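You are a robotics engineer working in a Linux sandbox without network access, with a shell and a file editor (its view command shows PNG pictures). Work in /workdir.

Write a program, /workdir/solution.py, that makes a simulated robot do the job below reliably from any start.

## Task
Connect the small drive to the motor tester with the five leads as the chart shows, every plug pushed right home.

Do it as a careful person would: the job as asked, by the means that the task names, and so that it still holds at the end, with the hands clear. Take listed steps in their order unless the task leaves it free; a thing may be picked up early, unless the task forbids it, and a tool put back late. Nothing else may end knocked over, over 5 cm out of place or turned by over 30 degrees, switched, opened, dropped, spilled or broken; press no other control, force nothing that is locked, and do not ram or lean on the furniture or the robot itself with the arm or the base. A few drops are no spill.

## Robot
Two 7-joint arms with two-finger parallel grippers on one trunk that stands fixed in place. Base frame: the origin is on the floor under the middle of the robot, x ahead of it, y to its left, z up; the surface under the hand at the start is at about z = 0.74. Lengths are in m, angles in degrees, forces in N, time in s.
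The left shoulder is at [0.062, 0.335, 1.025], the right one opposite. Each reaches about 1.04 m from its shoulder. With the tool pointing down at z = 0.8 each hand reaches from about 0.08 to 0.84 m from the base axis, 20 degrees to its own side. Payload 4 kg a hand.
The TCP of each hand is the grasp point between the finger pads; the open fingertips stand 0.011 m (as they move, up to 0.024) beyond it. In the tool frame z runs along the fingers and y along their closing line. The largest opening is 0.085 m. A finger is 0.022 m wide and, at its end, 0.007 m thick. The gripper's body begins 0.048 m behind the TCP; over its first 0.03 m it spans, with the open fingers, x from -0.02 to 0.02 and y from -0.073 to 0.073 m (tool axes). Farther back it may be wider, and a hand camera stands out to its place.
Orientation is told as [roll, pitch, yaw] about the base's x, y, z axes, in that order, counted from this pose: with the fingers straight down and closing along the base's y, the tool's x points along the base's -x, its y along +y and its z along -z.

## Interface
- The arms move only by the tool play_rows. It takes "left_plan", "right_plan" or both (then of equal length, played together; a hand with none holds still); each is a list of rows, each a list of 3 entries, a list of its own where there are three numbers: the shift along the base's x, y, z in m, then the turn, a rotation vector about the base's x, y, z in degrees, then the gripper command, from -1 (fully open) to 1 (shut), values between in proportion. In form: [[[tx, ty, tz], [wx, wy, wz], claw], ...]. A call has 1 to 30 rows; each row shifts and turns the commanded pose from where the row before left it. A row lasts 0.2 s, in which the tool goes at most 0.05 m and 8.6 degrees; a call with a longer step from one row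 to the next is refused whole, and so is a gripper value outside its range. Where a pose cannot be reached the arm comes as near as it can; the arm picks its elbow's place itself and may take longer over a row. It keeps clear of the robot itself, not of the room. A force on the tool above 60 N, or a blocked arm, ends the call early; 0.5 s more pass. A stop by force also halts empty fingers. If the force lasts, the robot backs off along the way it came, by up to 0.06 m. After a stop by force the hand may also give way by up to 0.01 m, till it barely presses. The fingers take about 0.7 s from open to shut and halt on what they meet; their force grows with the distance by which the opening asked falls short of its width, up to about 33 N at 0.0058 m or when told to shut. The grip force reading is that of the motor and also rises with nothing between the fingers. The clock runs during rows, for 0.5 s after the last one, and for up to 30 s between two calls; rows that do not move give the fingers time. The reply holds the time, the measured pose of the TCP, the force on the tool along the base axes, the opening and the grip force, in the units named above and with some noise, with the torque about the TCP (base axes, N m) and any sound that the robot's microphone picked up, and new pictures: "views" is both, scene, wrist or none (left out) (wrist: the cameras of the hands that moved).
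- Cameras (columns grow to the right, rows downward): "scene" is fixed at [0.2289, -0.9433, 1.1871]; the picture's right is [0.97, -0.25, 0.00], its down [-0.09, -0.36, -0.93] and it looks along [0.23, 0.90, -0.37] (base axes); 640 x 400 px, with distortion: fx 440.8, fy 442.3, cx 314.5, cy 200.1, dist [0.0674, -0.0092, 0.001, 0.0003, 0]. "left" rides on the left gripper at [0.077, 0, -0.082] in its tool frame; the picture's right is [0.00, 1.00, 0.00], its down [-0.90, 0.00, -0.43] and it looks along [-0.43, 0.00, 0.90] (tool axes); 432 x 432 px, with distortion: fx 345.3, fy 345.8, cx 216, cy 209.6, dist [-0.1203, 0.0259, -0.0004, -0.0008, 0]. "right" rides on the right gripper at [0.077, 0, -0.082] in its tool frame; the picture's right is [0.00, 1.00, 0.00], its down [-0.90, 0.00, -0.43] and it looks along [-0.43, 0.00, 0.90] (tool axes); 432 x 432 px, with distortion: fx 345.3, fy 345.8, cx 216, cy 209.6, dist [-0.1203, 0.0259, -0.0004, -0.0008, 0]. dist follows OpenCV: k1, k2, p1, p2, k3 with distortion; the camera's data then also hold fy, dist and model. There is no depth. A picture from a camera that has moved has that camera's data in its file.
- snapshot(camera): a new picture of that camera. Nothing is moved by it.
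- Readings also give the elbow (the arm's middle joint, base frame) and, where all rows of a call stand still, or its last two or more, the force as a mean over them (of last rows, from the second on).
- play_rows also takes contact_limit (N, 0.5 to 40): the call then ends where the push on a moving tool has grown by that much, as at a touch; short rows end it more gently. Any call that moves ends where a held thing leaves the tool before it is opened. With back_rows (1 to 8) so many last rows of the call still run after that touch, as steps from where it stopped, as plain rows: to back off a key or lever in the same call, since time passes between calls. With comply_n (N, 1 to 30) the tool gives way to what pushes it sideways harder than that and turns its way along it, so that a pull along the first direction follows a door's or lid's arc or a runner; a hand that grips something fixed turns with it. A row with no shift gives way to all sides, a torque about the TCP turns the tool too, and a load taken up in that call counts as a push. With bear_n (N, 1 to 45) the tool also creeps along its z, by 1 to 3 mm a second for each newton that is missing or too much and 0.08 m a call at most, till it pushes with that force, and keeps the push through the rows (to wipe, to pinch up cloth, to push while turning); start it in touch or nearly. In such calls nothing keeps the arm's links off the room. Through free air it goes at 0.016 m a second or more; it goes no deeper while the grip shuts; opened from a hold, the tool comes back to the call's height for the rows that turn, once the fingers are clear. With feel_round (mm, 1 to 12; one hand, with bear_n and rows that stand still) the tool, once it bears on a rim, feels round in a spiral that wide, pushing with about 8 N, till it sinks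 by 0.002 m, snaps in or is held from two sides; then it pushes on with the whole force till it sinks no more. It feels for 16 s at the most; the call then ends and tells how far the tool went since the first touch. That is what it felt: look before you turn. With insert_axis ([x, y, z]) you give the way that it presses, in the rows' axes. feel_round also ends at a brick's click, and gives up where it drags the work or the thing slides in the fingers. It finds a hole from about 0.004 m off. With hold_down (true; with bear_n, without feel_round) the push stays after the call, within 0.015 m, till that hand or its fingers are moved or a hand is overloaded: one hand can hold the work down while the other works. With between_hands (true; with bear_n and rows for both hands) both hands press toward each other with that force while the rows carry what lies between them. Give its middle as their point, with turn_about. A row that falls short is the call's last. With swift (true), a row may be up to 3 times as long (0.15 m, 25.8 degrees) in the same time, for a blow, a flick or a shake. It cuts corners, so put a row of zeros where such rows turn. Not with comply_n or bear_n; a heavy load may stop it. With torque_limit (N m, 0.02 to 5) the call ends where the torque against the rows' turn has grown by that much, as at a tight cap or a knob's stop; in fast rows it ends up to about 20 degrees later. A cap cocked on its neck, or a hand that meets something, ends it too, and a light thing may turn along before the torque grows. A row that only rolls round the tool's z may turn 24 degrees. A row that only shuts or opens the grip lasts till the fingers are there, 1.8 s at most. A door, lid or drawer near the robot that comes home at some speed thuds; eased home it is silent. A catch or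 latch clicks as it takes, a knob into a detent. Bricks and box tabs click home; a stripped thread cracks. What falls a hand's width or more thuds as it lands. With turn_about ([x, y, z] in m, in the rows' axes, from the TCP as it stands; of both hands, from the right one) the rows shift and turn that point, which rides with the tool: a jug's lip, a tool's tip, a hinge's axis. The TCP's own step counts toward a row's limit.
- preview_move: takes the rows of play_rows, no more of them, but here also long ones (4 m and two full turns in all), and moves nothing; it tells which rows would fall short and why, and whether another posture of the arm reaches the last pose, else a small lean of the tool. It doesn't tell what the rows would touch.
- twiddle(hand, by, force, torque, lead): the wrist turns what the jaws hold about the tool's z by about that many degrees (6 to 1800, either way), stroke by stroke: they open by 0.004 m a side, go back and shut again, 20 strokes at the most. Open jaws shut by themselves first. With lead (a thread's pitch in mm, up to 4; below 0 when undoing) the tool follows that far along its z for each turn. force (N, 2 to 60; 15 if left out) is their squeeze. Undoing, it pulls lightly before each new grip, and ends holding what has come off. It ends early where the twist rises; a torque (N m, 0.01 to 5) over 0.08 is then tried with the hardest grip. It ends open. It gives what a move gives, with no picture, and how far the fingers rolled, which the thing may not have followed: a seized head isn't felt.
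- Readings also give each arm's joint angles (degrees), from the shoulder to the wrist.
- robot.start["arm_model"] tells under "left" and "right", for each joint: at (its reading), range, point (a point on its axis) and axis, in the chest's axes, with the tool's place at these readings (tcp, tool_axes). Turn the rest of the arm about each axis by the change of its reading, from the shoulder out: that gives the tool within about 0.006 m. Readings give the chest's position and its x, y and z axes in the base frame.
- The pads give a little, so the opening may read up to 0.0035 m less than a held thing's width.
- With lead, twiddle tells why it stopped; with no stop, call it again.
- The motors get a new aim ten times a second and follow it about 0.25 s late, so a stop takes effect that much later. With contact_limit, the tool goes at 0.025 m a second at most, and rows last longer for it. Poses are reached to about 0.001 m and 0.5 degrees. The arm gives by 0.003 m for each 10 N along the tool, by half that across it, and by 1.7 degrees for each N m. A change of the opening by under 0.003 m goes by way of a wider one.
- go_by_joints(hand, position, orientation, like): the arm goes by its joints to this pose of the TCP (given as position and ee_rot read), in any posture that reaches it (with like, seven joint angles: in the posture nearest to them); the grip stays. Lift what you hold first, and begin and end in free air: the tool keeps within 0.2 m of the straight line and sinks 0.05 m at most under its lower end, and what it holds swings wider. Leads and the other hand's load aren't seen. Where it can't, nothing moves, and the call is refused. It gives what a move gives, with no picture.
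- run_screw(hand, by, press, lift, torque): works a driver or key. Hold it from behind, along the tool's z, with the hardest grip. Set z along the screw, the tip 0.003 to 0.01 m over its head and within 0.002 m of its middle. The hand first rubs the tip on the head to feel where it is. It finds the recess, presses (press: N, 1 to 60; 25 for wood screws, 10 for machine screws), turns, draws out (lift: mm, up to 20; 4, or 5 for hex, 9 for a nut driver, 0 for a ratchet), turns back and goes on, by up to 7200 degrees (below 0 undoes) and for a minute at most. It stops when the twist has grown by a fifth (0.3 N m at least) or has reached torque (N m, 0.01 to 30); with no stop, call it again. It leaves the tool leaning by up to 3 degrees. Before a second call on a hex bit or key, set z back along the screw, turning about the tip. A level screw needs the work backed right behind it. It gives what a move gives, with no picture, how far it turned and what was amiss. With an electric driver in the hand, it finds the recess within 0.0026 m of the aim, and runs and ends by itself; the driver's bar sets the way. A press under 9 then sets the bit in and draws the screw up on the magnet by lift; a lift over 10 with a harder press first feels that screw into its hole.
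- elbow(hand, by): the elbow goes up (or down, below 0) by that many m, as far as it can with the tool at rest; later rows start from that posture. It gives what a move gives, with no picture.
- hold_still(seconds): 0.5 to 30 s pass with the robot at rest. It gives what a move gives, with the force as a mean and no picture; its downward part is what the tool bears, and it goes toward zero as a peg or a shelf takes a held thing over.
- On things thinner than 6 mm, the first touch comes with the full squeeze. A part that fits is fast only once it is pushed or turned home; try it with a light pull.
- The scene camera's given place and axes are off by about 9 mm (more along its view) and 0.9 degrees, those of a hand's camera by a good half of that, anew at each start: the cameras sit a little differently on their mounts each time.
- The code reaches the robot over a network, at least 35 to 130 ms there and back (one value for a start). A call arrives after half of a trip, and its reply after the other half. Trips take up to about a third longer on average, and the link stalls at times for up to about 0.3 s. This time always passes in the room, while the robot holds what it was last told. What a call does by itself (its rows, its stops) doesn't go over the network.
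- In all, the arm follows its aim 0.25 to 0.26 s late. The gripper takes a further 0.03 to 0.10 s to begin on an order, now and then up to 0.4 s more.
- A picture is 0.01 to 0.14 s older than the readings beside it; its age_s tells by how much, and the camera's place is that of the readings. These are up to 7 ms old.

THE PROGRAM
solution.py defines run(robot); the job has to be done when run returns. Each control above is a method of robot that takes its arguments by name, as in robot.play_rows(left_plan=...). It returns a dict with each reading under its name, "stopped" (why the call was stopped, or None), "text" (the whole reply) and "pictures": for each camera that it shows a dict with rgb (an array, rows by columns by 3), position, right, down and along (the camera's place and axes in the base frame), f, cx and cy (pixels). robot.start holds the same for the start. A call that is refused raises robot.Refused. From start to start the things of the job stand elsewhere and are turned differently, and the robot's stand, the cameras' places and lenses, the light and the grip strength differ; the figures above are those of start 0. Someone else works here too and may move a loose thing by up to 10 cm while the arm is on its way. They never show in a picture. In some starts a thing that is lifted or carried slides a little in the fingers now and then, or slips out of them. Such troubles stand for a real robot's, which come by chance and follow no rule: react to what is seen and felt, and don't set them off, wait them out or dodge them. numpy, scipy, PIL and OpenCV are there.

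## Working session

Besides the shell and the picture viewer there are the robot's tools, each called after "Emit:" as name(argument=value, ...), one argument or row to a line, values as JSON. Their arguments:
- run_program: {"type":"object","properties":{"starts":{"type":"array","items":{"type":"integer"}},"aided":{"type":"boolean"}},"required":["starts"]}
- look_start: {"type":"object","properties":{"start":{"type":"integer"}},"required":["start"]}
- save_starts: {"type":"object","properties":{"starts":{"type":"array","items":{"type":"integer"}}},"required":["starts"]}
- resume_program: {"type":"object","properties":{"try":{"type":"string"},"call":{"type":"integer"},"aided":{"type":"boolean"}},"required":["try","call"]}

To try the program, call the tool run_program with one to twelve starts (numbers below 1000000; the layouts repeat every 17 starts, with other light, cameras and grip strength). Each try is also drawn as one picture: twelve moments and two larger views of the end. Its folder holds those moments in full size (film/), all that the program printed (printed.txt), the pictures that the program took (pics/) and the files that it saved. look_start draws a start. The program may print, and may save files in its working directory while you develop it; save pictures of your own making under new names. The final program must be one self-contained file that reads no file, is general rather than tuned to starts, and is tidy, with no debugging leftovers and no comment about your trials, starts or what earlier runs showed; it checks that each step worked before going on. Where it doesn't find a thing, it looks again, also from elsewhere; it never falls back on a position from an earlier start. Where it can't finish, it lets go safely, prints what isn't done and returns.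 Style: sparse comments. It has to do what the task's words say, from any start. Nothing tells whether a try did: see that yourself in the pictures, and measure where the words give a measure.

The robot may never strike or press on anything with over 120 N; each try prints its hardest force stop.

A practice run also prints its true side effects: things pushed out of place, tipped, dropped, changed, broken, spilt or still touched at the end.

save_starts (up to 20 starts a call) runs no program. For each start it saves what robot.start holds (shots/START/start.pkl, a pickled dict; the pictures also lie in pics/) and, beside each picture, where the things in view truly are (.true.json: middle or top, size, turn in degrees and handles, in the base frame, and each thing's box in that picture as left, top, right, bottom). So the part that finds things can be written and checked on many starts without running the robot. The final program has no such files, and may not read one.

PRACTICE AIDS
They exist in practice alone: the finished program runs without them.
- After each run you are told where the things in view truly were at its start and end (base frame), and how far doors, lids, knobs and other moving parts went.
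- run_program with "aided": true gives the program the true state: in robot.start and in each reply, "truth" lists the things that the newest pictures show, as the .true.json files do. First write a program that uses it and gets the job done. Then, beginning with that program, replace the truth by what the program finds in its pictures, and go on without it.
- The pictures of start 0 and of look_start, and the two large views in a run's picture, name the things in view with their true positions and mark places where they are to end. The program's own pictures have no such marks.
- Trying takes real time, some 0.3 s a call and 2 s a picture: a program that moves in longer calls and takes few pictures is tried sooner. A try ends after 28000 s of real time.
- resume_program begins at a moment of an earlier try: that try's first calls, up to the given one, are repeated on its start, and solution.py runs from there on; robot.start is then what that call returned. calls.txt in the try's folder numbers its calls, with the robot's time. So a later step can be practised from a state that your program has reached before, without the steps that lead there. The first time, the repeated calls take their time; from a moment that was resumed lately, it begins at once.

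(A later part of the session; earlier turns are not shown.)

```bash
cd /workdir && wc -l src/*.py && cat src/f_job.py
```

```text
  236 src/a_base.py
  114 src/b_panel.py
   86 src/c_chart.py
  232 src/d_plug.py
  189 src/e_place.py
  484 src/f_job.py
 1341 total
class Job(Workplace):
    """Looks, connects or frees one plug, and looks again, till all are seen to be home."""

    def __init__(self, robot):
        super().__init__(robot)
        self.last_seen = {}
        self.tries, self.drags, self.pushes = Counter(), Counter(), Counter()

    def work(self):
        self.find_boxes()
        self.study()
        counts = []
        while not counts or len(counts) - np.argmax(counts) < PATIENCE:
            counts.append(len(self.seated))
            if not self.unseated():
                if all([self.check_panel(end) for end in (0, 1)]):
                    return
                continue
            bench, loose = self.survey()
            if loose:
                self.next_step(bench, loose)
            elif self.unseated():
                raise Stuck("a plug was not found")
        raise Stuck("too many attempts in a row failed")

    def withdraw(self):
        """Set down what a hand still holds, and bring both clear."""
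        if not self.panels:
            return
        for arm in self.arms:
            if arm.opening == 0 and arm.read("width") > 0.002:
                spot = self.origin + [-0.15, arm.side * 0.2, FINGERTIP + 0.002]
                self.put_down(arm, (spot, 0, arm.yaw))
            self.rise(arm)
            self.rest(arm)

    def rest(self, arm, ahead=0.0, outward=0.0, down=0.0, look=False):
        """Bring a hand to its place high over its own half of the bench."""
        place = self.origin + [ahead - 0.19, arm.side * (0.24 + outward), 0.41 - down]
        if norm(arm.position - place) > 0.01:
            arm.move((place, 3, arm.side * 3), opening=FULL_OPENING, step=0.049, rest=3 * look)
            arm.relax()

    def rise(self, arm):
        height = self.origin[2] + TRAVEL_HEIGHT - arm.position[2]
        if height > 0.005:
            arm.shift(height * UP, 0.025)

    def lift_clear(self, arm):
        """Lift an empty hand slowly; give way to a cable caught on it, so that it slips off."""
        height, angles = CLEAR_HEIGHT, arm.read("ee_rot")[1:]
        while height > TRAVEL_HEIGHT and not arm.reaches(self.above(arm.position, height), *angles):
            height -= 0.01
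        for _ in range(5):
            if arm.shift(self.above(arm.position, height) - arm.position, contact_limit=4):
                return
            pull = arm.read("contact_force")
            print("snag", pull, arm.position) #DBG
            arm.shift(0.03 * pull / max(norm(pull), 2), contact_limit=4)

    def make_room(self, end, point):
        other = self.arms[1 - end]
        short = 0.3 - other.side * (other.position[1] - point[1])
        if short > 0.02:
            other.shift(np.array([0, other.side * short, 0]), 0.045)

    def find_boxes(self):
        for arm in self.arms:
            arm.move((np.array([0.42, arm.side * 0.26, 1.1]), 0, arm.side * 10))
        found = []
        for x, y, pitch in [(0.6, 0.17, -12), (0.7, 0.3, -25), (0.5, 0.22, -15), (0.75, 0.16, -25)]:
            for arm in self.arms:
                arm.relax()
                found += find_panels(arm.look_at(np.array([x, arm.side * y, 0.8]), 0.45, pitch, 0))
            panels = [panel for _, panel in sorted(found, key=lambda item: -item[0])]
            apart = [panel for panel in panels if norm(panel.centre - panels[0].centre) > 0.24]
            if apart:
                self.panels = sorted([panels[0], apart[0]], key=lambda panel: -panel.centre[1])
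                return
        raise Stuck("the tester and the drive were not found")

    def study(self):
        """Measure both panels and read from the chart which lead goes where."""
        for attempt in range(3):
            for end, arm in enumerate(self.arms):
                self.rest(self.arms[1 - end])
                self.panels[end] = calibrate(arm, self.panels[end])
            for aside, distance, pitch in [(0, 0.48, -33), (0.05, 0.54, -40), (-0.07, 0.54, -40)]:
                target = self.origin + self.panels[1].frame @ [0.28, aside * (1 + attempt), 0.21]
                view = self.arms[1].look_at(target, distance, pitch, self.panels[1].yaw + 5, -6)
                self.wiring = read_chart(view, self.panels)
                if self.wiring:
                    return
        raise Stuck("the chart could not be read")

    def survey(self):
        """Map the bench, from further places while a plug is missing.

        Give the first map and the loose plugs by their keys.
        """
        maps, sights = [], {colour: [] for colour in COLOURS}
        middle = self.origin + [-0.15, 0, PLUG_RADIUS]
        for shift in [(0, 0, 0), (0.1, 0.1, 0.06), (0.08, -0.08, 0.08), (-0.04, 0.12, 0.05)]:
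            for arm in self.arms:
                self.rest(arm, *shift, look=True)
            views = [arm.view() for arm in self.arms]
            if not maps:
                self.edge = self.edge or front_edge(views, self.origin, self.panels[0].yaw)
                self.review_sockets(views)
            maps.append(Bench(views, middle, 0.56, 1.3, self.is_open))
            loose = {}
            for colour in dict(self.unseated()):
                sights[colour] += [(score, plug) for score, plug in maps[-1].find_plugs(colour)
                                   if self.may_be_loose(plug, views)]
                loose.update(self.name_ends(colour, sights[colour], 1.15 - 0.1 * len(maps)))
            SURVEY(self, maps[-1], loose) #DBG
            if len(loose) == len(self.unseated()):
                break
        self.last_seen.update(loose)
        return maps[0], {k: plug for k, plug in self.last_seen.items() if k not in self.seated}

    def review_sockets(self, views):
        """Look more closely at a panel that does not look as it was left."""
        for end, view in enumerate(views):
            gaps = {(colour, end): self.gap((colour, end), [view]) for colour in COLOURS}
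            if any(gap > 0.003 if k in self.seated else gap < np.inf for k, gap in gaps.items()):
                self.check_panel(end)

    def may_be_loose(self, plug, views):
        """Whether a sighting is neither its lead's end in a socket nor too far from that."""
        spots = [self.in_socket(key, 0).centre for key in self.seated if key[0] == plug.colour]
        return all(norm(view.project(plug.centre) - view.project(spot)) > 16
                   and norm(plug.centre - spot) < LEAD_LENGTH + 0.1
                   for spot in spots for view in views)

    def name_ends(self, colour, sights, least):
        """Tell which of a lead's loose ends the clearest sightings are."""
        ends, plugs = [end for end in (0, 1) if (colour, end) not in self.seated], []
        for score, plug in sorted(sights, key=lambda sight: -sight[0]):
            if score > least and all(0.04 < norm(plug.centre - other.centre) < LEAD_LENGTH + 0.1
                                     for other in plugs):
                plugs.append(plug)
        plugs = sorted(plugs[:len(ends)], key=lambda plug: -plug.centre[1])
        if len(plugs) == 1 and len(ends) == 2:
            ends = [int(plugs[0].centre[1] < self.origin[1])]
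        return {(colour, end): plug for end, plug in zip(ends, plugs)}

    def next_step(self, bench, loose):
        """Free a plug that no hand gets at, or else connect the next one."""
        ready = {key: plug for key, plug in loose.items() if self.can_grasp(plug, key[1])}
        walled = [key for key in loose if key not in ready and (self.drags[key] < 3 or not ready)]
        if walled:
            key = min(walled, key=lambda key: loose[key].centre[0] + 0.03 * self.drags[key])
        else:
            key = self.next_plug(bench, ready)
        print("next", key, loose[key].centre, loose[key].yaw) #DBG
        del self.last_seen[key]
        hemmed_in = any(plug.hems_in(loose[key]) for other, plug in loose.items() if other != key)
        if walled or self.tries[key] >= 3 or (hemmed_in and self.drags[key] % 3 < 2):
            self.drag(bench, key, loose)
        else:
            self.connect(key, ready)

    def next_plug(self, bench, loose):
        """The first plug of the order in which the leads are least in each other's way."""
        costs = Counter()
        for key, other in itertools.permutations(loose, 2):
            now, later = self.hindrance(bench, loose, key, other)
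            costs[key, other] += now + 0.15 * self.tries[key] + 0.25 * max(self.drags[key] - 3, 0)
            costs[other, key] += later + 0.1 * (loose[key].centre - self.origin)[0]

        @cache
        def best(waiting):
            half_done = sum((colour, 1 - end) not in waiting for colour, end in waiting)
            totals = [(sum(costs[key, other] for other in waiting) + 0.2 * half_done
                       + best(waiting - {key})[0], key) for key in waiting]
            return min(totals, default=(0, None))

        w, o = frozenset(loose), [] #DBG
        while w: o.append(best(w)[1]); w -= {o[-1]} #DBG
        print("order", " ".join(f"{c}{e}" for c, e in o), round(best(frozenset(loose))[0], 2)) #DBG
        return best(frozenset(loose))[1]

    def hindrance(self, bench, loose, key, other):
        """How much another plug and its cable hinder taking this one: now, and once it is in."""
        plug, (colour, end) = loose[key], other
        gap = norm((self.half_loop(*other) - plug.centre)[:, :2]).min()
        now = 5 * loose[other].hems_in(plug)
        later = 2 * np.exp(-(gap / 0.035) ** 2) + 4 * (not self.can_grasp(plug, key[1], {other}))
        partner = loose.get((colour, 1 - end), loose[other])
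        if colour == plug.colour:
            pushed_off = not self.is_open(plug.at([0.1, 0, 0]), 0.04)
            later += norm(plug.centre - self.socket(*other)) + pushed_off
        elif norm(loose[other].centre - plug.centre) <= norm(partner.centre - plug.centre):
            zones = [(0.3, plug.at(plug.FLANKS), 0.01), (2, plug.at(plug.TOP), 0.05),
                     (0.7, bench.trace(plug)[:40], 0)]
            now += sum(cost * (bench.taken(bench.lead(colour), zone) > least)
                       for cost, zone, least in zones)
        return now, later

    def drag(self, bench, key, loose):
        arm, plan = self.arms[key[1]], Tow(self, bench, key, loose).plan(self.drags[key])
        self.drags[key] += 1
        self.tries[key] = 0
        if plan is None:
            return
        (position, pitch, yaw), shift = plan
        self.make_room(key[1], position)
        over = position + turn(0, min(pitch, 0), yaw) @ [0, 0, TRAVEL_HEIGHT - FINGERTIP]
        if arm.move((over, pitch, yaw), opening=0.0):
            arm.move((position + 0.025 * UP, pitch, yaw), step=0.025)
            arm.move((position - 0.004 * UP, pitch, yaw), step=0.003, contact_limit=2.5)
            down = arm.position[2] < position[2] + 0.008
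            # Unless they go towards the boxes, the fingers can stretch a connected lead.
            limit = 18 if shift[0] > 0.4 * norm(shift) or not self.seated else 7
            if down and not arm.shift(shift, 0.008, bear_n=4, contact_limit=limit):
                arm.shift(-0.01 * shift / norm(shift))
        self.lift_clear(arm)

    def connect(self, key, loose):
        """Plug in one end of a lead, and the other too if that has to be held meanwhile."""
        partner, second = (key[0], 1 - key[1]), None
        arm, other = self.arms[key[1]], self.arms[partner[1]]
        first = self.take(key, loose[key])
        if not (first and self.lift(arm, first[1])):
            return
        if partner in loose and self.may_roll(key, loose[partner]):
            second = self.take(partner, self.last_seen.pop(partner))
            print("both", bool(second)) #DBG
            if not second:
                self.rest(other)
        self.deliver(key, *first)
        if second:
            self.rest(arm)
            if key not in self.seated:
                self.let_go(other)
            elif self.lift(other, second[1]):
                self.deliver(partner, *second)

    def may_roll(self, key, partner):
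        """Whether the other hand should hold the lead's other plug.

        A slack cable coils, and its twist would roll a flat plug onto its edge.
        """
        offset = self.socket(*key) - partner.centre
        apart = self.arms[key[1]].side * offset[1] > 0.15 and norm(offset) > 0.22
        return partner.colour == "white" and apart and norm(offset) < LEAD_LENGTH - 0.08

    def deliver(self, key, pose, held):
        if self.insert(key, held):
            self.seated.add(key)
            self.drags.clear()
        else:
            self.put_down(self.arms[key[1]], pose)

    def inspect(self, arm, plug):
        """Look down on a plug from two places; give it with their maps, or None if it is gone."""
        yaw = arm.wound(plug.yaw, plug.centre)
        views = [arm.look_at(plug.at([-GRIP_BACK, aside, 0]), 0.23, 12, yaw, 12 - CAMERA_TILT)
                 for aside in (0.03, -0.03)]
        maps = [Bench([view], plug.centre, 0.22, 0.22, self.is_open) for view in views]
        sights = []
        for bench in maps:
            sights += [(score, found) for score, found in bench.find_plugs(plug.colour)
                       if score > 0.5 and norm(found.centre - plug.centre) < 0.045][:1]
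        if not sights:
            print("inspect: nothing") #DBG
            return None
        guesses = [found for _, found in sorted(sights, key=lambda sight: -sight[0])]
        if len(sights) == 2:
            eyes = np.array([view.eye for view in views])
            spots = np.array([found.centre for _, found in sights])
            base = eyes[0] - eyes[1]
            part = base @ base / (base @ (base - spots[0] + spots[1]))
            guesses[1] = guesses[0]._replace(centre=np.mean(eyes + part * (spots - eyes), 0))
        guesses += [guess._replace(yaw=guess.yaw + 180) for guess in guesses]
        fits = [fit_plug(guess, views, (0.004, 0.002, 0.003, 4, 3)) for guess in guesses]
        found, share = max(fits, key=lambda fit: fit[1] + 0.02 * (fit is fits[0]))
        print("inspect", np.round([s for s, _ in sights], 2), np.round([f[1] for f in fits], 2), CMP(found)) #DBG
        if found.centre[2] < plug.centre[2] + 0.002 and abs(found.pitch) < 5:
            found = found._replace(centre=self.above(found.centre, PLUG_RADIUS), pitch=0.0)
        return (found, maps) if share > 0.65 else None

    def way_in(self, end, plug, maps):
        """Where the hand comes down and where it grips; None if it cannot get at the plug.

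        A cable across the plug is pushed back off it, and the fingertips stay over one beside it.
        """
        def taken(zone):
            return min(bench.taken(bench.others(plug.colour), plug.at(zone)) for bench in maps)

        pose = self.grasp_pose(plug, CABLE if taken(plug.FLANKS) > 0.01 else 0.001)
        print("way_in", taken(plug.FLANKS), taken(plug.TOP)) #DBG
        if not self.can_grasp(plug, end, margin=0.002):
            return None
        if taken(plug.TOP) < 0.05:
            return pose[0], pose
        for ahead in np.outer(np.arange(0.015, 0.07, 0.01), [1, 0, 0]):
            shift = turn(yaw=plug.yaw) @ ahead
            if (taken(plug.JAWS + ahead) < 0.02
                    and self.can_grasp(plug._replace(centre=plug.centre + shift), end)):
                print("ahead", ahead[0]) #DBG
                return pose[0] + shift, pose
        return None

    def take(self, key, plug):
        """Grip a plug by its body; give the hand's pose and the plug's place in the hand."""
        arm = self.arms[key[1]]
        self.tries[key] += 1
        self.make_room(key[1], plug.centre)
        seen = self.inspect(arm, plug)
        if seen is None:
            return None
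        plug, way = seen[0], self.way_in(key[1], *seen)
        if way is None:
            self.tries[key] += 2
            return None
        landing, (position, pitch, yaw) = way
        yaw = arm.wound(yaw, position)
        if not arm.move((self.above(landing, TRAVEL_HEIGHT), pitch, yaw),
                        opening=plug.width + 0.006, rest=3):
            return None
        arm.move((landing + 0.03 * UP, pitch, yaw), step=0.03)
        arm.move((landing + 0.018 * UP, pitch, yaw), contact_limit=5)
        arm.move((landing, pitch, yaw), (position, pitch, yaw), step=0.004, contact_limit=5)
        if 0.0007 < (high := arm.position[2] - position[2]) < 0.004:
            arm.shift(-high * UP)
        held = Plug(plug.colour, (plug.centre - arm.position) @ arm.frame * [1, 0, 1],
                    plug.pitch - pitch, 0.0)
        x, _, z = held.at([-GRIP_BACK, 0, 0])
        if abs(x) > 0.006 or z < 0.0008 - FINGERTIP:
            self.tries[key] += 1
        elif plug.is_gripped(arm.grip(0.0)):
            return (position, pitch, yaw), held
        print("pick failed", x, z + FINGERTIP, arm.read("width"), arm.position[2]) #DBG
        self.let_go(arm)
        return None

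    def lift(self, arm, held):
        """Lift a gripped plug; tell whether it came along."""
        self.rise(arm)
        if held.is_gripped(arm.read("width")):
            return True
        print("lift failed", arm.read("width")) #DBG
        self.let_go(arm)
        return False

    def let_go(self, arm):
        """Open in two steps while still low, so that nothing rides up between the fingers."""
        arm.grip(0.026)
        arm.shift(0.025 * UP)
        arm.grip(0.06)
        self.lift_clear(arm)

    def put_down(self, arm, pose):
        position, pitch, yaw = pose
        self.rise(arm)
        if arm.read("width") > 0.002:
            arm.move((self.above(position, TRAVEL_HEIGHT), pitch, yaw),
                     (position + 0.04 * UP, pitch, yaw), step=0.025)
            arm.move(pose, contact_limit=3)
            self.let_go(arm)

    def aim(self, key, held, gap):
        """The hand's pose that sets the held plug's tip so far before its socket."""
        panel, pitch = self.panels[key[1]], np.clip(-held.pitch, -25, 4)
        tip = turn(0, pitch, panel.yaw) @ held.at([PLUG_FACE + held.pin, 0, 0])
        return self.socket(*key) - gap * panel.frame[:, 0] - tip, pitch, panel.yaw

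    def depth(self, end, held):
        arm = self.arms[end]
        tip = arm.position + arm.frame @ held.at([PLUG_FACE + held.pin, 0, 0])
        return self.panels[end].local(tip)[0]

    def check_hold(self, arm, held):
        """Where the plug sits in the fingers now; None if it is gone or badly held."""
        _, pitch, yaw = arm.read("ee_rot")
        centre, view = arm.position + arm.frame @ held.centre, arm.view()
        expected = Plug(held.colour, centre, pitch + held.pitch, yaw)
        seen, share = fit_plug(expected, [view], (0.004, 0.0004, 0.003, 5, 0.7))
        print("hold", share, "was", held.centre, held.pitch, CMP(expected), "now", CMP(seen)) #DBG
        ends = lattice([-PLUG_FACE, PLUG_FACE + held.pin], 0, 0)
        slid = np.abs(view.project(seen.at(ends)) - view.project(expected.at(ends)))[:, 1].max()
        print("slid px", round(slid, 1)) #DBG
        if slid < 8:
            seen = seen._replace(centre=(seen.centre + expected.centre) / 2,
                                 pitch=(seen.pitch + expected.pitch) / 2)
        held = Plug(held.colour, (seen.centre - arm.position) @ arm.frame, seen.pitch - pitch, 0.0)
        usable = -8 < held.pitch < 27 and held.centre[0] > -0.002
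        return held if usable and share > 0.55 and held.is_gripped(arm.read("width")) else None

    def insert(self, key, held):
        """Carry the held plug to its socket and push it home; tell whether it is."""
        end = key[1]
        arm, axis = self.arms[end], self.panels[end].frame[:, 0]
        pose = self.aim(key, held, 0.022)
        tethered = norm(arm.read("contact_force")) > 3.5 or self.arms[1 - end].opening == 0
        wary = {"contact_limit": 10} if tethered else {}
        if not arm.move((self.above(pose[0], TRAVEL_HEIGHT), *pose[1:]), pose, step=0.025, **wary):
            return False
        for attempt in range(3):
            arm.move(self.aim(key, held, 0.008), contact_limit=4, rest=3, look=True)
            held = self.check_hold(arm, held)
            if held is None:
                break
            arm.move(self.aim(key, held, 0.004), contact_limit=4)
            arm.move(self.aim(key, held, -0.008), step=0.003, contact_limit=6)
            print("depth", self.depth(end, held)) #DBG
            if self.depth(end, held) < 0.004:
                arm.play([], rest=2, bear_n=10, feel_round=4 + 2 * attempt,
                         insert_axis=axis.tolist())
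                print("depth", self.depth(end, held)) #DBG
            if self.depth(end, held) > 0.004 and self.push_home(end, held):
                return True
            for _ in range(3):
                if self.depth(end, held) > -0.004:
                    arm.shift(-axis * (self.depth(end, held) + 0.01), 0.005)
        arm.shift(-0.02 * axis, 0.01)
        return False

    def push_home(self, end, held):
        """Push till the plug goes no further, and let go if that is all the way."""
        arm, axis = self.arms[end], self.panels[end].frame[:, 0]
        for force in (22, 23):
            arm.shift(axis * (held.pin - self.depth(end, held) + 0.02), 0.003, contact_limit=force)
            snapped = "snap" in arm.reply["text"]
            for _ in range(3):
                arm.shift(0.002 * axis, rest=3)
                push = -arm.read("contact_force") @ axis
                print("press", -push) #DBG
                if push > 7:
                    break
            short = held.pin - self.depth(end, held)
            print("short", short) #DBG
            if short < (0.0035 if snapped else 0.0015):
                arm.shift(-push * WRIST_GIVE * axis)
                arm.grip(held.width + 0.009)
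                arm.shift(0.02 * UP, 0.01)
                self.lift_clear(arm)
                return True
        return False

    def check_panel(self, end):
        """See that each plug of a panel is right home; tell whether all were."""
        arm, panel, good = self.arms[end], self.panels[end], True
        self.rest(self.arms[1 - end])
        views = [arm.look_at(panel.at([-0.02, aside, 0]), 0.25, 0, panel.yaw, -6)
                 for aside in (0.02, -0.02)]
        for key in itertools.product(COLOURS, [end]):
            gap = self.gap(key, views)
            print("check", key, gap) #DBG
            if gap < 0.001 + 0.0005 * self.pushes[key]:
                self.seated.add(key)
            elif gap < np.inf or key in self.seated:
                good = False
                self.seated.discard(key)
                self.pushes[key] = min(self.pushes[key] + 1, 2)
                if self.push_again(end, self.in_socket(key, gap if gap < np.inf else 0)):
                    self.seated.add(key)
        self.rest(arm)
        return good

    def push_again(self, end, plug):
        """Take hold of a plug in its socket and push it home; tell whether it was there."""
        arm, held = self.arms[end], Plug(plug.colour, np.array([GRIP_BACK, 0, -0.018]), 0.0, 0.0)
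        position, opening = plug.centre - turn(yaw=plug.yaw) @ held.centre, plug.width + 0.009
        arm.move((self.above(position, TRAVEL_HEIGHT), 0, plug.yaw), opening=opening, rest=2)
        there = arm.move((position, 0, plug.yaw), contact_limit=5) and plug.is_gripped(arm.grip(0))
        if not (there and self.push_home(end, held)):
            arm.grip(opening)
            self.lift_clear(arm)
        return there


def run(robot):
    job = Job(robot)
    try:
        job.work()
        print("All five leads are connected as the chart shows, and every plug is home.")
    except (Stuck, robot.Refused) as trouble:
        left = ", ".join(f"{colour} at the {BOXES[end]}" for colour, end in job.unseated())
        print(f"Not finished: {trouble}. Not plugged in: {left or 'none, but not all seen home'}.")
    finally:
        job.withdraw()
```

```bash
cd /workdir && cat src/e_place.py
```

```text
def hand_outline(opening):
    """Points on the surface of the fingers, the gripper's body and its camera."""
    half = opening / 2
    levels = [-FINGERTIP, 0.0, 0.014, 0.027, 0.048, 0.07, 0.078, 0.12]
    widths = [half + 0.007, half + 0.014, half + 0.016, half + 0.033, 0.058, 0.069, 0.069, 0.06]
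    depths = [0.011, 0.011, 0.014, 0.02, 0.02, 0.02, 0.038, 0.038]
    heights = np.arange(-FINGERTIP, 0.12, 0.008)
    sizes = [np.interp(heights, levels, depths), np.interp(heights, levels, widths), heights]
    body = lattice([-1, 1], span(1, 0.5), 1).reshape(-1, 1, 3) * np.transpose(sizes)
    camera = CAMERA + lattice(*[[-0.028, 0.028]] * 3)
    return np.vstack([body.reshape(-1, 3), camera.reshape(-1, 3)])


class Workplace:
    """What is known of the bench, the two boxes and the plugs that sit in them.

    A plug's key is (colour, end). End 0 goes to the left box by the left arm, end 1 to the
    right box by the right arm.
    """

    KEYS = list(itertools.product(COLOURS, (0, 1)))

    def __init__(self, robot):
        self.arms = [Arm(robot, "left"), Arm(robot, "right")]
        self.panels, self.wiring, self.edge = [], None, None
        self.seated = set()

    @property
    def origin(self):
        """The point of the bench midway between the two panels."""
        return (self.panels[0].centre + self.panels[1].centre) / 2 - SOCKET_HEIGHT * UP

    def above(self, point, height):
        return np.append(point[:2], self.origin[2] + height)

    def unseated(self):
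        return [key for key in self.KEYS if key not in self.seated]

    def socket(self, colour, end):
        return self.panels[end].sockets[self.wiring[end][colour]]

    def in_socket(self, key, gap):
        panel = self.panels[key[1]]
        centre = self.socket(*key) - (PLUG_FACE + gap) * panel.frame[:, 0]
        return Plug(key[0], centre, 0.0, panel.yaw)

    def gap(self, key, views):
        """How far a plug is seen to stand out of its socket; infinite if it is not there."""
        for gap, droop in [(0, 0.7), (0.011, 3)]:
            plug, share = fit_plug(self.in_socket(key, gap), views,
                                   (0.004, 0.0007, 0.0007, droop, 1), with_pin=False)
            if share > 0.75:
                return -self.in_socket(key, 0).local(plug.centre)[0]
        return np.inf

    def half_loop(self, colour, end):
        """Where this end's half of a connected lead will hang: about a quarter of an ellipse."""
        axis = self.panels[0].frame[:, 0]
        sockets = np.array([self.socket(colour, end), self.socket(colour, 1 - end)])
        near, far = sockets - (PLUG_FACE + PLUG_TAIL) * axis
        depth = np.sqrt(max(0.192 * LEAD_LENGTH ** 2 - norm(near - far) ** 2 / 4, 0))
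        axes = [(near - far) / 2, -depth * axis, UP]
        return (near + far) / 2 + heading(np.arange(0.0, 91, 3)) @ axes

    def is_open(self, points, margin=0.004, overhang=0.0):
        """Whether the points lie on the free part of the bench."""
        free = self.panels[0].local(points)[..., 0] > margin - self.edge - overhang
        for panel in self.panels:
            x, y, _ = np.moveaxis(panel.local(points), -1, 0)
            free &= (x < 0.003 - margin) | ((np.abs(y) > 0.155 + margin) & (x < 0.12))
        return free

    def clearance(self, position, pitch, yaw, opening, seated=None):
        """The gap between a hand and the boxes with the plugs that sit in them."""
        hand, gap = position + hand_outline(opening) @ turn(0, pitch, yaw).T, np.inf
        for end, panel in enumerate(self.panels):
            blocks = [([0, -0.127, -0.1], [0.3, 0.127, 0.047]),
                      ([0, -0.147, -0.1], [0.3, 0.147, -0.043])]
            for colour in COLOURS:
                if (colour, end) in (self.seated if seated is None else seated):
                    socket = panel.local(self.socket(colour, end))
                    blocks.append((socket - [0.052, 0.009, 0.008], socket + [0, 0.009, 0.008]))
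            local, (low, high) = panel.local(hand)[:, None], np.swapaxes(blocks, 0, 1)
            gap = min(gap, norm(local - np.clip(local, low, high)).min())
        return gap

    def grasp_pose(self, plug, lowest=0.0):
        """The hand's pose round a plug, with the fingertips no lower than so far over the bench."""
        pitch = max(plug.pitch - np.clip(plug.pitch, 0, 15), -30)
        frame = turn(0, pitch, plug.yaw)
        tips = plug.at([-GRIP_BACK, 0, 0]) - 0.007 * frame[:, 2]
        tips[2] = max(tips[2], self.origin[2] + lowest + 0.011 * abs(frame[2, 0]))
        return tips + FINGERTIP * frame[:, 2], pitch, plug.yaw

    def can_grasp(self, plug, end, seated=None, margin=0.004):
        position, pitch, yaw = self.grasp_pose(plug)
        inward = position - (margin - 0.004) * heading(0.0)
        return (self.arms[end].reaches(inward, pitch, yaw)
                and self.clearance(position, pitch, yaw, plug.width + 0.006, seated) > margin)

    def press_pose(self, arm, point):
        """A pose in which the shut fingertips rest on the cable at this point, if there is one."""
        stances = [(0, 0, 0), (-8, 0, 0), (-10, 0, 0.004), (-10, 0, 0.008), (10, 0, 0),
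                   (16, 0, 0.003), (22, 0, 0.005), (0, 45, 0), (0, 90, 0)]
        for pitch, swing, back in stances:
            yaw = self.panels[0].yaw + arm.side * swing
            lever = turn(0, pitch, yaw) @ [-back, 0, FINGERTIP]
            pose = self.above(point, CABLE) + lever, pitch, yaw
            if arm.reaches(*pose) and self.clearance(*pose, 0) > 0.003:
                return pose
        return None


class Tow:
    """Plans how to pull a plug into the open, with the shut fingers pressed on its cable."""

    def __init__(self, place, bench, key, loose):
        self.place, self.bench, self.plug, self.end = place, bench, loose[key], key[1]
        self.path = bench.trace(self.plug)
        self.others = bench.others(self.plug.colour)
        self.busy = cv2.GaussianBlur(self.others, (0, 0), 12)
        connected = sum(bench.lead(c) * ({(c, 0), (c, 1)} <= place.seated) for c in COLOURS)
        self.connected = cv2.dilate(connected, np.ones((15, 15)))
        self.neighbours = [plug.at([x, 0, 0]) for other, plug in loose.items() if other != key
                           for x in span(0.024, 0.012)]
        self.overhung = [place.above(place.socket(*other), PLUG_RADIUS) - [x, 0, 0]
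                         for other in place.seated for x in (0.05, 0.08, 0.11)]

    def plan(self, tries):
        """The best pose to press in and the shift from there; more varied after more tries."""
        rng, options = np.random.default_rng(tries), []
        for index in range(3, len(self.path), 2):
            pose = self.place.press_pose(self.place.arms[self.end], self.path[index])
            if pose is None or within(self.path[index], self.neighbours, 0.022):
                continue
            base = self.press_cost(index, pose[2]) + 0.4 * tries * rng.random()
            for way, length in itertools.product(span(180, 15)[1:], (0.04, 0.07, 0.1, 0.13, 0.16)):
                shift = length * heading(way)
                result = self.towed(index, shift)
                if self.is_possible(index, pose, shift, result):
                    cost = base + self.pull_cost(index, shift, result) + 0.2 * tries * rng.random()
                    options.append((cost, pose, shift))
            if len(options) > 700:
                break
        if options: print("drag", (self.plug.colour, self.end), self.plug.centre, "cost", (b := min(options, key=lambda o: o[0]))[0], *b[1], b[2]) #DBG
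        return min(options, key=lambda option: option[0])[1:] if options else None

    def towed(self, index, shift):
        """Where the plug comes to lie when this point of its cable is shifted."""
        chain = np.vstack([self.path[index::-4], self.plug.centre])
        links = norm(np.diff(chain, axis=0))
        for _ in range(8):
            chain[0] += shift / 8
            for i, link in enumerate(links):
                offset = chain[i + 1] - chain[i]
                chain[i + 1] = chain[i] + offset * link / max(link, norm(offset))
        x, y, _ = chain[-1] - chain[-2]
        return self.plug._replace(centre=chain[-1], yaw=np.degrees(np.arctan2(y, x)))

    def is_possible(self, index, pose, shift, result):
        place, (position, pitch, yaw) = self.place, pose
        goal, partner = self.path[index] + shift, (self.plug.colour, 1 - self.end)
        taut = norm(goal - place.socket(*partner)) > LEAD_LENGTH - 0.005 * index
        return (norm(result.centre - self.plug.centre) >= 0.02
                and not (taut and partner in place.seated)
                and place.is_open(np.array([goal, result.centre]), 0.04).all()
                and place.arms[self.end].reaches(position + shift, pitch, yaw)
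                and all(place.clearance(position + part * shift, pitch, yaw, 0) >= 0.003
                        for part in (0.15, 0.4, 0.7, 1)))

    def press_cost(self, index, yaw):
        sole = lattice(span(0.013, 0.001), span(0.009, 0.001), 0) @ turn(yaw=yaw).T
        own, others = (self.bench.under(layer, self.path[index] + sole).mean()
                       for layer in (self.bench.lead(self.plug.colour), self.others))
        return 0.05 * index + 8 * others + 2 * (own < 0.08)

    def pull_cost(self, index, shift, result):
        place, bench = self.place, self.bench
        track = np.linspace(self.path[index], self.path[index] + shift, 30)
        return (norm(shift) * (8 + 150 * bench.under(self.busy, track).mean())
                + 2 * within(track, self.neighbours, 0.025)
                + 3 * within(track, self.overhung, 0.04)
                + 4 * np.maximum.accumulate(bench.under(self.connected, track)).mean()
                + 3 * bench.under(self.busy, result.centre)
                + 2 * within(result.centre, self.neighbours, 0.035)
                + 5 * (not place.can_grasp(result, self.end, margin=0.014))
                + 0.3 * (not place.can_grasp(result, self.end, place.KEYS, margin=0.01)))
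```

```bash
cd /workdir && cat src/d_plug.py
```

```text
class Plug(namedtuple("Plug", "colour centre pitch yaw")):
    """A plug, placed by the middle of its body."""

    TOP = lattice(span(0.016, 0.001), span(0.005, 0.001), 0)
    FLANKS = lattice(span(0.012, 0.001) - GRIP_BACK, np.r_[-19:-8, 9:20] / 1000, 0)
    JAWS = lattice(span(0.015, 0.001) - GRIP_BACK, np.r_[-10:-4, 5:11] / 1000, 0)

    @property
    def frame(self):
        return turn(0, self.pitch, self.yaw)

    @property
    def pin(self):
        return 0.013 if self.colour == "white" else 0.018

    @property
    def width(self):
        return 0.017 if self.colour == "white" else 0.015

    def at(self, local):
        return self.centre + np.asarray(local) @ self.frame.T

    def local(self, points):
        return (points - self.centre) @ self.frame

    def is_gripped(self, opening):
        return -0.0015 < opening - self.width < 0.0018

    def hems_in(self, other):
        """Whether it lies where a finger has to go to take the other plug."""
        along = np.arange(-PLUG_TAIL, PLUG_FACE + self.pin, 0.002)
        radius = np.where(np.abs(along) < PLUG_FACE, self.width / 2, 0.003)
        x, y, _ = other.local(self.at(lattice(along, 0, 0))).T
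        return np.any((np.abs(x + GRIP_BACK) < 0.013) & (np.abs(y) < 0.018 + radius))

    def parts(self):
        """The corners of its pin, body, strain relief and first bit of cable."""
        def turned(*profile_mm):
            return np.vstack([upright_ring(20) * r + [x, 0, 0] for x, r in profile_mm]) / 1000

        def flat(half_mm, *profile_mm):
            return np.array([[x, y, z] for x, z in profile_mm for y in (-half_mm, half_mm)]) / 1000

        tail = [turned((-29, 3.3), (-17, 4.9)), turned((-40, 3.5), (-29, 3.5))]
        if self.colour == "white":
            return [flat(5.8, (17, 3), (29.6, 3), (17, -3)),
                    flat(8.2, (-16.5, 6.7), (16.6, 6.7), (-16.5, -6.9))] + tail
        return [turned((17, 2.7), (34.2, 2.7), (34.8, 2.2)),
                turned((-17, 6.9), (-16.6, 7.4), (16.7, 7.4), (17.1, 7))] + tail


def outline(plug, view, with_pin=True):
    """Points of a plug on its outline in a view, their outward normals, and which are the pin's."""
    hulls, found = [], []
    for part in plug.parts():
        pixels = np.float32(view.project(plug.at(part)))
        order = cv2.convexHull(pixels, returnPoints=False).ravel()
        hulls.append(np.column_stack([part, pixels])[np.r_[order, order[0]]])
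    for index in range(0 if with_pin else 1, 3):
        hull = hulls[index]
        lengths = np.r_[0, norm(np.diff(hull[:, 3:], axis=0)).cumsum()]
        stops = np.linspace(0, lengths[-1], (30, 60, 24)[index], endpoint=False) + 0.5
        for stop, edge in zip(stops, np.searchsorted(lengths, stops).clip(1, len(hull) - 1)):
            step = (hull[edge] - hull[edge - 1]) / (lengths[edge] - lengths[edge - 1])
            place = hull[edge] + step * (stop - lengths[edge])
            if all(cv2.pointPolygonTest(np.float32(other[:, 3:]), place[3:].tolist(), True) < -0.7
                   for other in hulls[not with_pin:] if other is not hull):
                found.append((place[:3], [step[4], -step[3]], index == 0))
    return [np.array(column) for column in zip(*found)]


def standing_out(view, colour):
    """A mix of the colour channels in which this colour is bright."""
    mixes = {"red": (1, -1, 0), "yellow": (0.7, 0.3, -1), "green": (-0.8, 1.4, -0.6),
             "blue": (-1, 0, 1), "white": (1.6, 0, -0.8)}
    rgb = view.rgb / np.exp([view.tint[0], 0, view.tint[1]])
    return np.float32(np.maximum(rgb @ mixes[colour], 0) / np.percentile(rgb, 70))


def fit_plug(plug, views, spread, with_pin=True):
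    """Lay a plug's outline on its edges in the views; also tell the share of it that fits.

    The spread gives how far it may be off along its own axes, in pitch and in yaw.
    """
    rng, spread = np.random.default_rng(0), np.array(spread)
    metal = "white" if plug.colour == "white" else "yellow"
    images = [np.dstack([standing_out(v, plug.colour), standing_out(v, metal)]) for v in views]
    mean, scatter, fitted = np.zeros(5), np.eye(5), plug
    for reach in (4, 4, 3, 3, 2, 2, 1.5, 1.5, 1.2, 1.2, 1.2, 1.2):
        trials = np.vstack([mean, rng.multivariate_normal(mean, scatter, 500)])
        changes = trials * spread
        angles = changes[:, 3:] + [plug.pitch, plug.yaw]
        frames = Rotation.from_euler("yz", angles, degrees=True).as_matrix()
        steps = []
        for view, image in zip(views, images):
            points, normals, on_pin = outline(fitted, view, with_pin)
            pixels = view.project(plug.at(changes[:, None, :3]) + points @ frames.swapaxes(1, 2))
            smooth = cv2.GaussianBlur(image, (0, 0), reach / 2)
            inner, outer = (look_up(smooth, pixels + way * reach * normals) for way in (-1, 1))
            steps.append(np.where(on_pin, (inner - outer)[..., 1], (inner - outer)[..., 0]))
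        steps = np.hstack(steps)
        scores = np.log1p(np.maximum(steps, 0) / 0.08).mean(1) - 0.004 * (trials ** 2).sum(1)
        best = trials[np.argsort(-scores)[:30]]
        scatter = (best - mean).T @ (best - mean) / len(best) + 1e-5 * np.eye(5)
        mean = best[:12].mean(0)
        change = mean * spread
        fitted = Plug(plug.colour, plug.at(change[:3]), *(change[3:] + [plug.pitch, plug.yaw]))
    return fitted, np.mean(steps[0] > 0.07)


class Bench:
    """The leads as seen from above, in cells of a millimetre."""

    CELL = 0.001

    def __init__(self, views, middle, depth, width, is_open):
        points = lattice(middle[0] + span(depth / 2, self.CELL),
                         middle[1] + span(width / 2, self.CELL), middle[2])
        self.points = points
        self.leads = np.zeros((len(COLOURS), *points.shape[:2]), np.float32)
        nearest = np.where(is_open(points, overhang=0.014), np.inf, 0)
        for view in views:
            pixels, distance = view.project(points), norm(points - view.eye)
            seen = view.contains(pixels) & (nearest > 0)
            if seen.any():
                taken = seen & (distance < nearest)
                self.leads[:, taken] = self.classify(look_up(view.tones(), pixels), seen)[:, taken]
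                nearest[taken] = distance[taken]
        self.hidden = (nearest == 0) | (nearest == np.inf)
        # Past the bench's edge a pale floor would count as white.
        self.lead("white")[~is_open(points)] = 0

    @staticmethod
    def classify(tones, seen):
        """Each lead's share of each cell."""
        usual = np.median(tones[seen][::7], 0)
        tones[~seen] = usual
        shares = []
        for colour in HUES:
            share = hue_share(tones, colour, usual[:2])
            core = share[cv2.erode(share, np.ones((3, 3))) > 0.33]
            strength = np.clip(np.median(core), 0.45, 0.85) if len(core) > 200 else 0.85
            shares.append((share / strength - 0.42) / 0.35)
        coloured = cv2.dilate(np.max(shares, 0), np.ones((5, 5))) > 0.2
        light = np.where(coloured, 0, (tones - usual) @ [0.8, -0.4, 1])
        ground = (cv2.medianBlur(np.uint8(np.clip(128 + 100 * light, 0, 255)), 55) - 128.0) / 100
        neutral = norm(tones[..., :2]) < 0.17
        shares.append(((light - ground) / 0.2 - 0.75) * (neutral & ~coloured))
        return np.clip(shares, 0, 1)

    def under(self, layer, points):
        cells = (points - self.points[0, 0])[..., 1::-1] / self.CELL
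        return look_up(np.asarray(layer, np.float32), cells)

    def lead(self, colour):
        return self.leads[COLOURS.index(colour)]

    def find_plugs(self, colour):
        """Plugs of a colour as (score, plug), the clearest first."""
        lead, found = self.lead(colour), []
        thickness = cv2.GaussianBlur(lead, (0, 0), 6) - cv2.GaussianBlur(lead, (0, 0), 16)
        for _ in range(8):
            cell = np.unravel_index(thickness.argmax(), thickness.shape)
            if thickness[cell] < 0.28:
                break
            score, plug = self.match(colour, self.points[cell], span(0.012, 0.003), span(180, 8))
            score, plug = self.match(colour, plug.centre, span(0.003, 0.001), plug.yaw + span(8, 2))
            cv2.circle(thickness, (int(cell[1]), int(cell[0])), 18, 0, -1)
            found.append((score, plug))
        found.sort(key=lambda item: -item[0])
        return [(score, plug) for i, (score, plug) in enumerate(found)
                if all(norm(plug.centre - other.centre) > 0.03 for _, other in found[:i])]

    def match(self, colour, centre, offsets, yaws):
        """The best fit of a plug's shape: a thick body, bare flanks and a cable at one end."""
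        def cover(xs, ys):
            local = lattice(xs, ys, 0) * self.CELL
            points = centres[:, None, None, None] + np.einsum("kij,xyj->kxyi", frames, local)
            return self.under(self.lead(colour), points)

        centres = (centre + lattice(offsets, offsets, 0)).reshape(-1, 3)
        frames = np.array([turn(yaw=yaw) for yaw in yaws])
        length, fan = span(15, 3), span(10, 2)
        patches = [(1.0, length, span(6, 3)), (-0.8, length, [-11, 11]),
                   (0.2, [-26, -21], [-2, 2]), (-0.3, [-25, -21, 21, 25], [-7, 7])]
        score = sum(weight * cover(xs, ys).mean((2, 3)) for weight, xs, ys in patches)
        for way in (-1, 1):
            score -= 0.3 * way * cover(way * np.arange(38, 56, 4), fan).max(3).mean(2)
        i, k = np.unravel_index(score.argmax(), score.shape)
        return score[i, k], Plug(colour, centres[i], 0.0, yaws[k])

    def others(self, colour):
        return np.delete(self.leads, COLOURS.index(colour), 0).max(0)

    def taken(self, layer, points):
        return np.mean(self.under(layer, points) > 0.5)

    def trace(self, plug):
        """The course of the cable from a plug's tail on, a point each 5 mm."""
        lead = self.lead(plug.colour) + 0.25 * (self.others(plug.colour) + self.hidden)
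        lead = cv2.GaussianBlur(lead, (0, 0), 1.5)
        path, yaw = [plug.at([-PLUG_TAIL, 0, 0])], plug.yaw + 180
        bends, probe = span(35, 5), np.arange(0.003, 0.022, 0.003)[:, None]
        while len(path) < 60:
            ahead = path[-1] + heading(yaw + bends)[:, None] * probe
            share = self.under(lead, ahead).mean(1) - 0.001 * np.abs(bends)
            if share.max() < 0.08 and len(path) > 4:
                break
            yaw += bends[share.argmax()]
            path.append(path[-1] + 0.005 * heading(yaw))


def front_edge(views, origin, yaw):
    """How far before the origin the bench ends: the first long straight edge there."""
    depths, edges = np.arange(0.1, 0.5, 0.002), [(0.45, 0.15)]
    for slant in span(3, 0.5):
        points = origin + lattice(-depths, span(0.5, 0.01), 0) @ turn(yaw=yaw + slant).T
        steps = np.full(points.shape[:2], np.nan)
        for view in views:
            pixels = view.project(points)
            tones = median_filter(look_up(view.tones(), pixels), (13, 1, 1))
            step = norm(np.roll(tones, 2, 0) - np.roll(tones, -2, 0))
            steps = np.fmax(steps, np.where(np.roll(view.contains(pixels), -2, 0), step, np.nan))
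        for depth, row in zip(depths[2:-2], steps[2:-2]):
            if np.isfinite(row).sum() > 30:
                edges.append((depth, np.nanpercentile(row, 30)))
    depths, steps = np.transpose(edges)
    first = depths[steps > min(0.25, 0.6 * steps.max())].min()
    return depths[np.argmax(steps * (depths < first + 0.012))]
```

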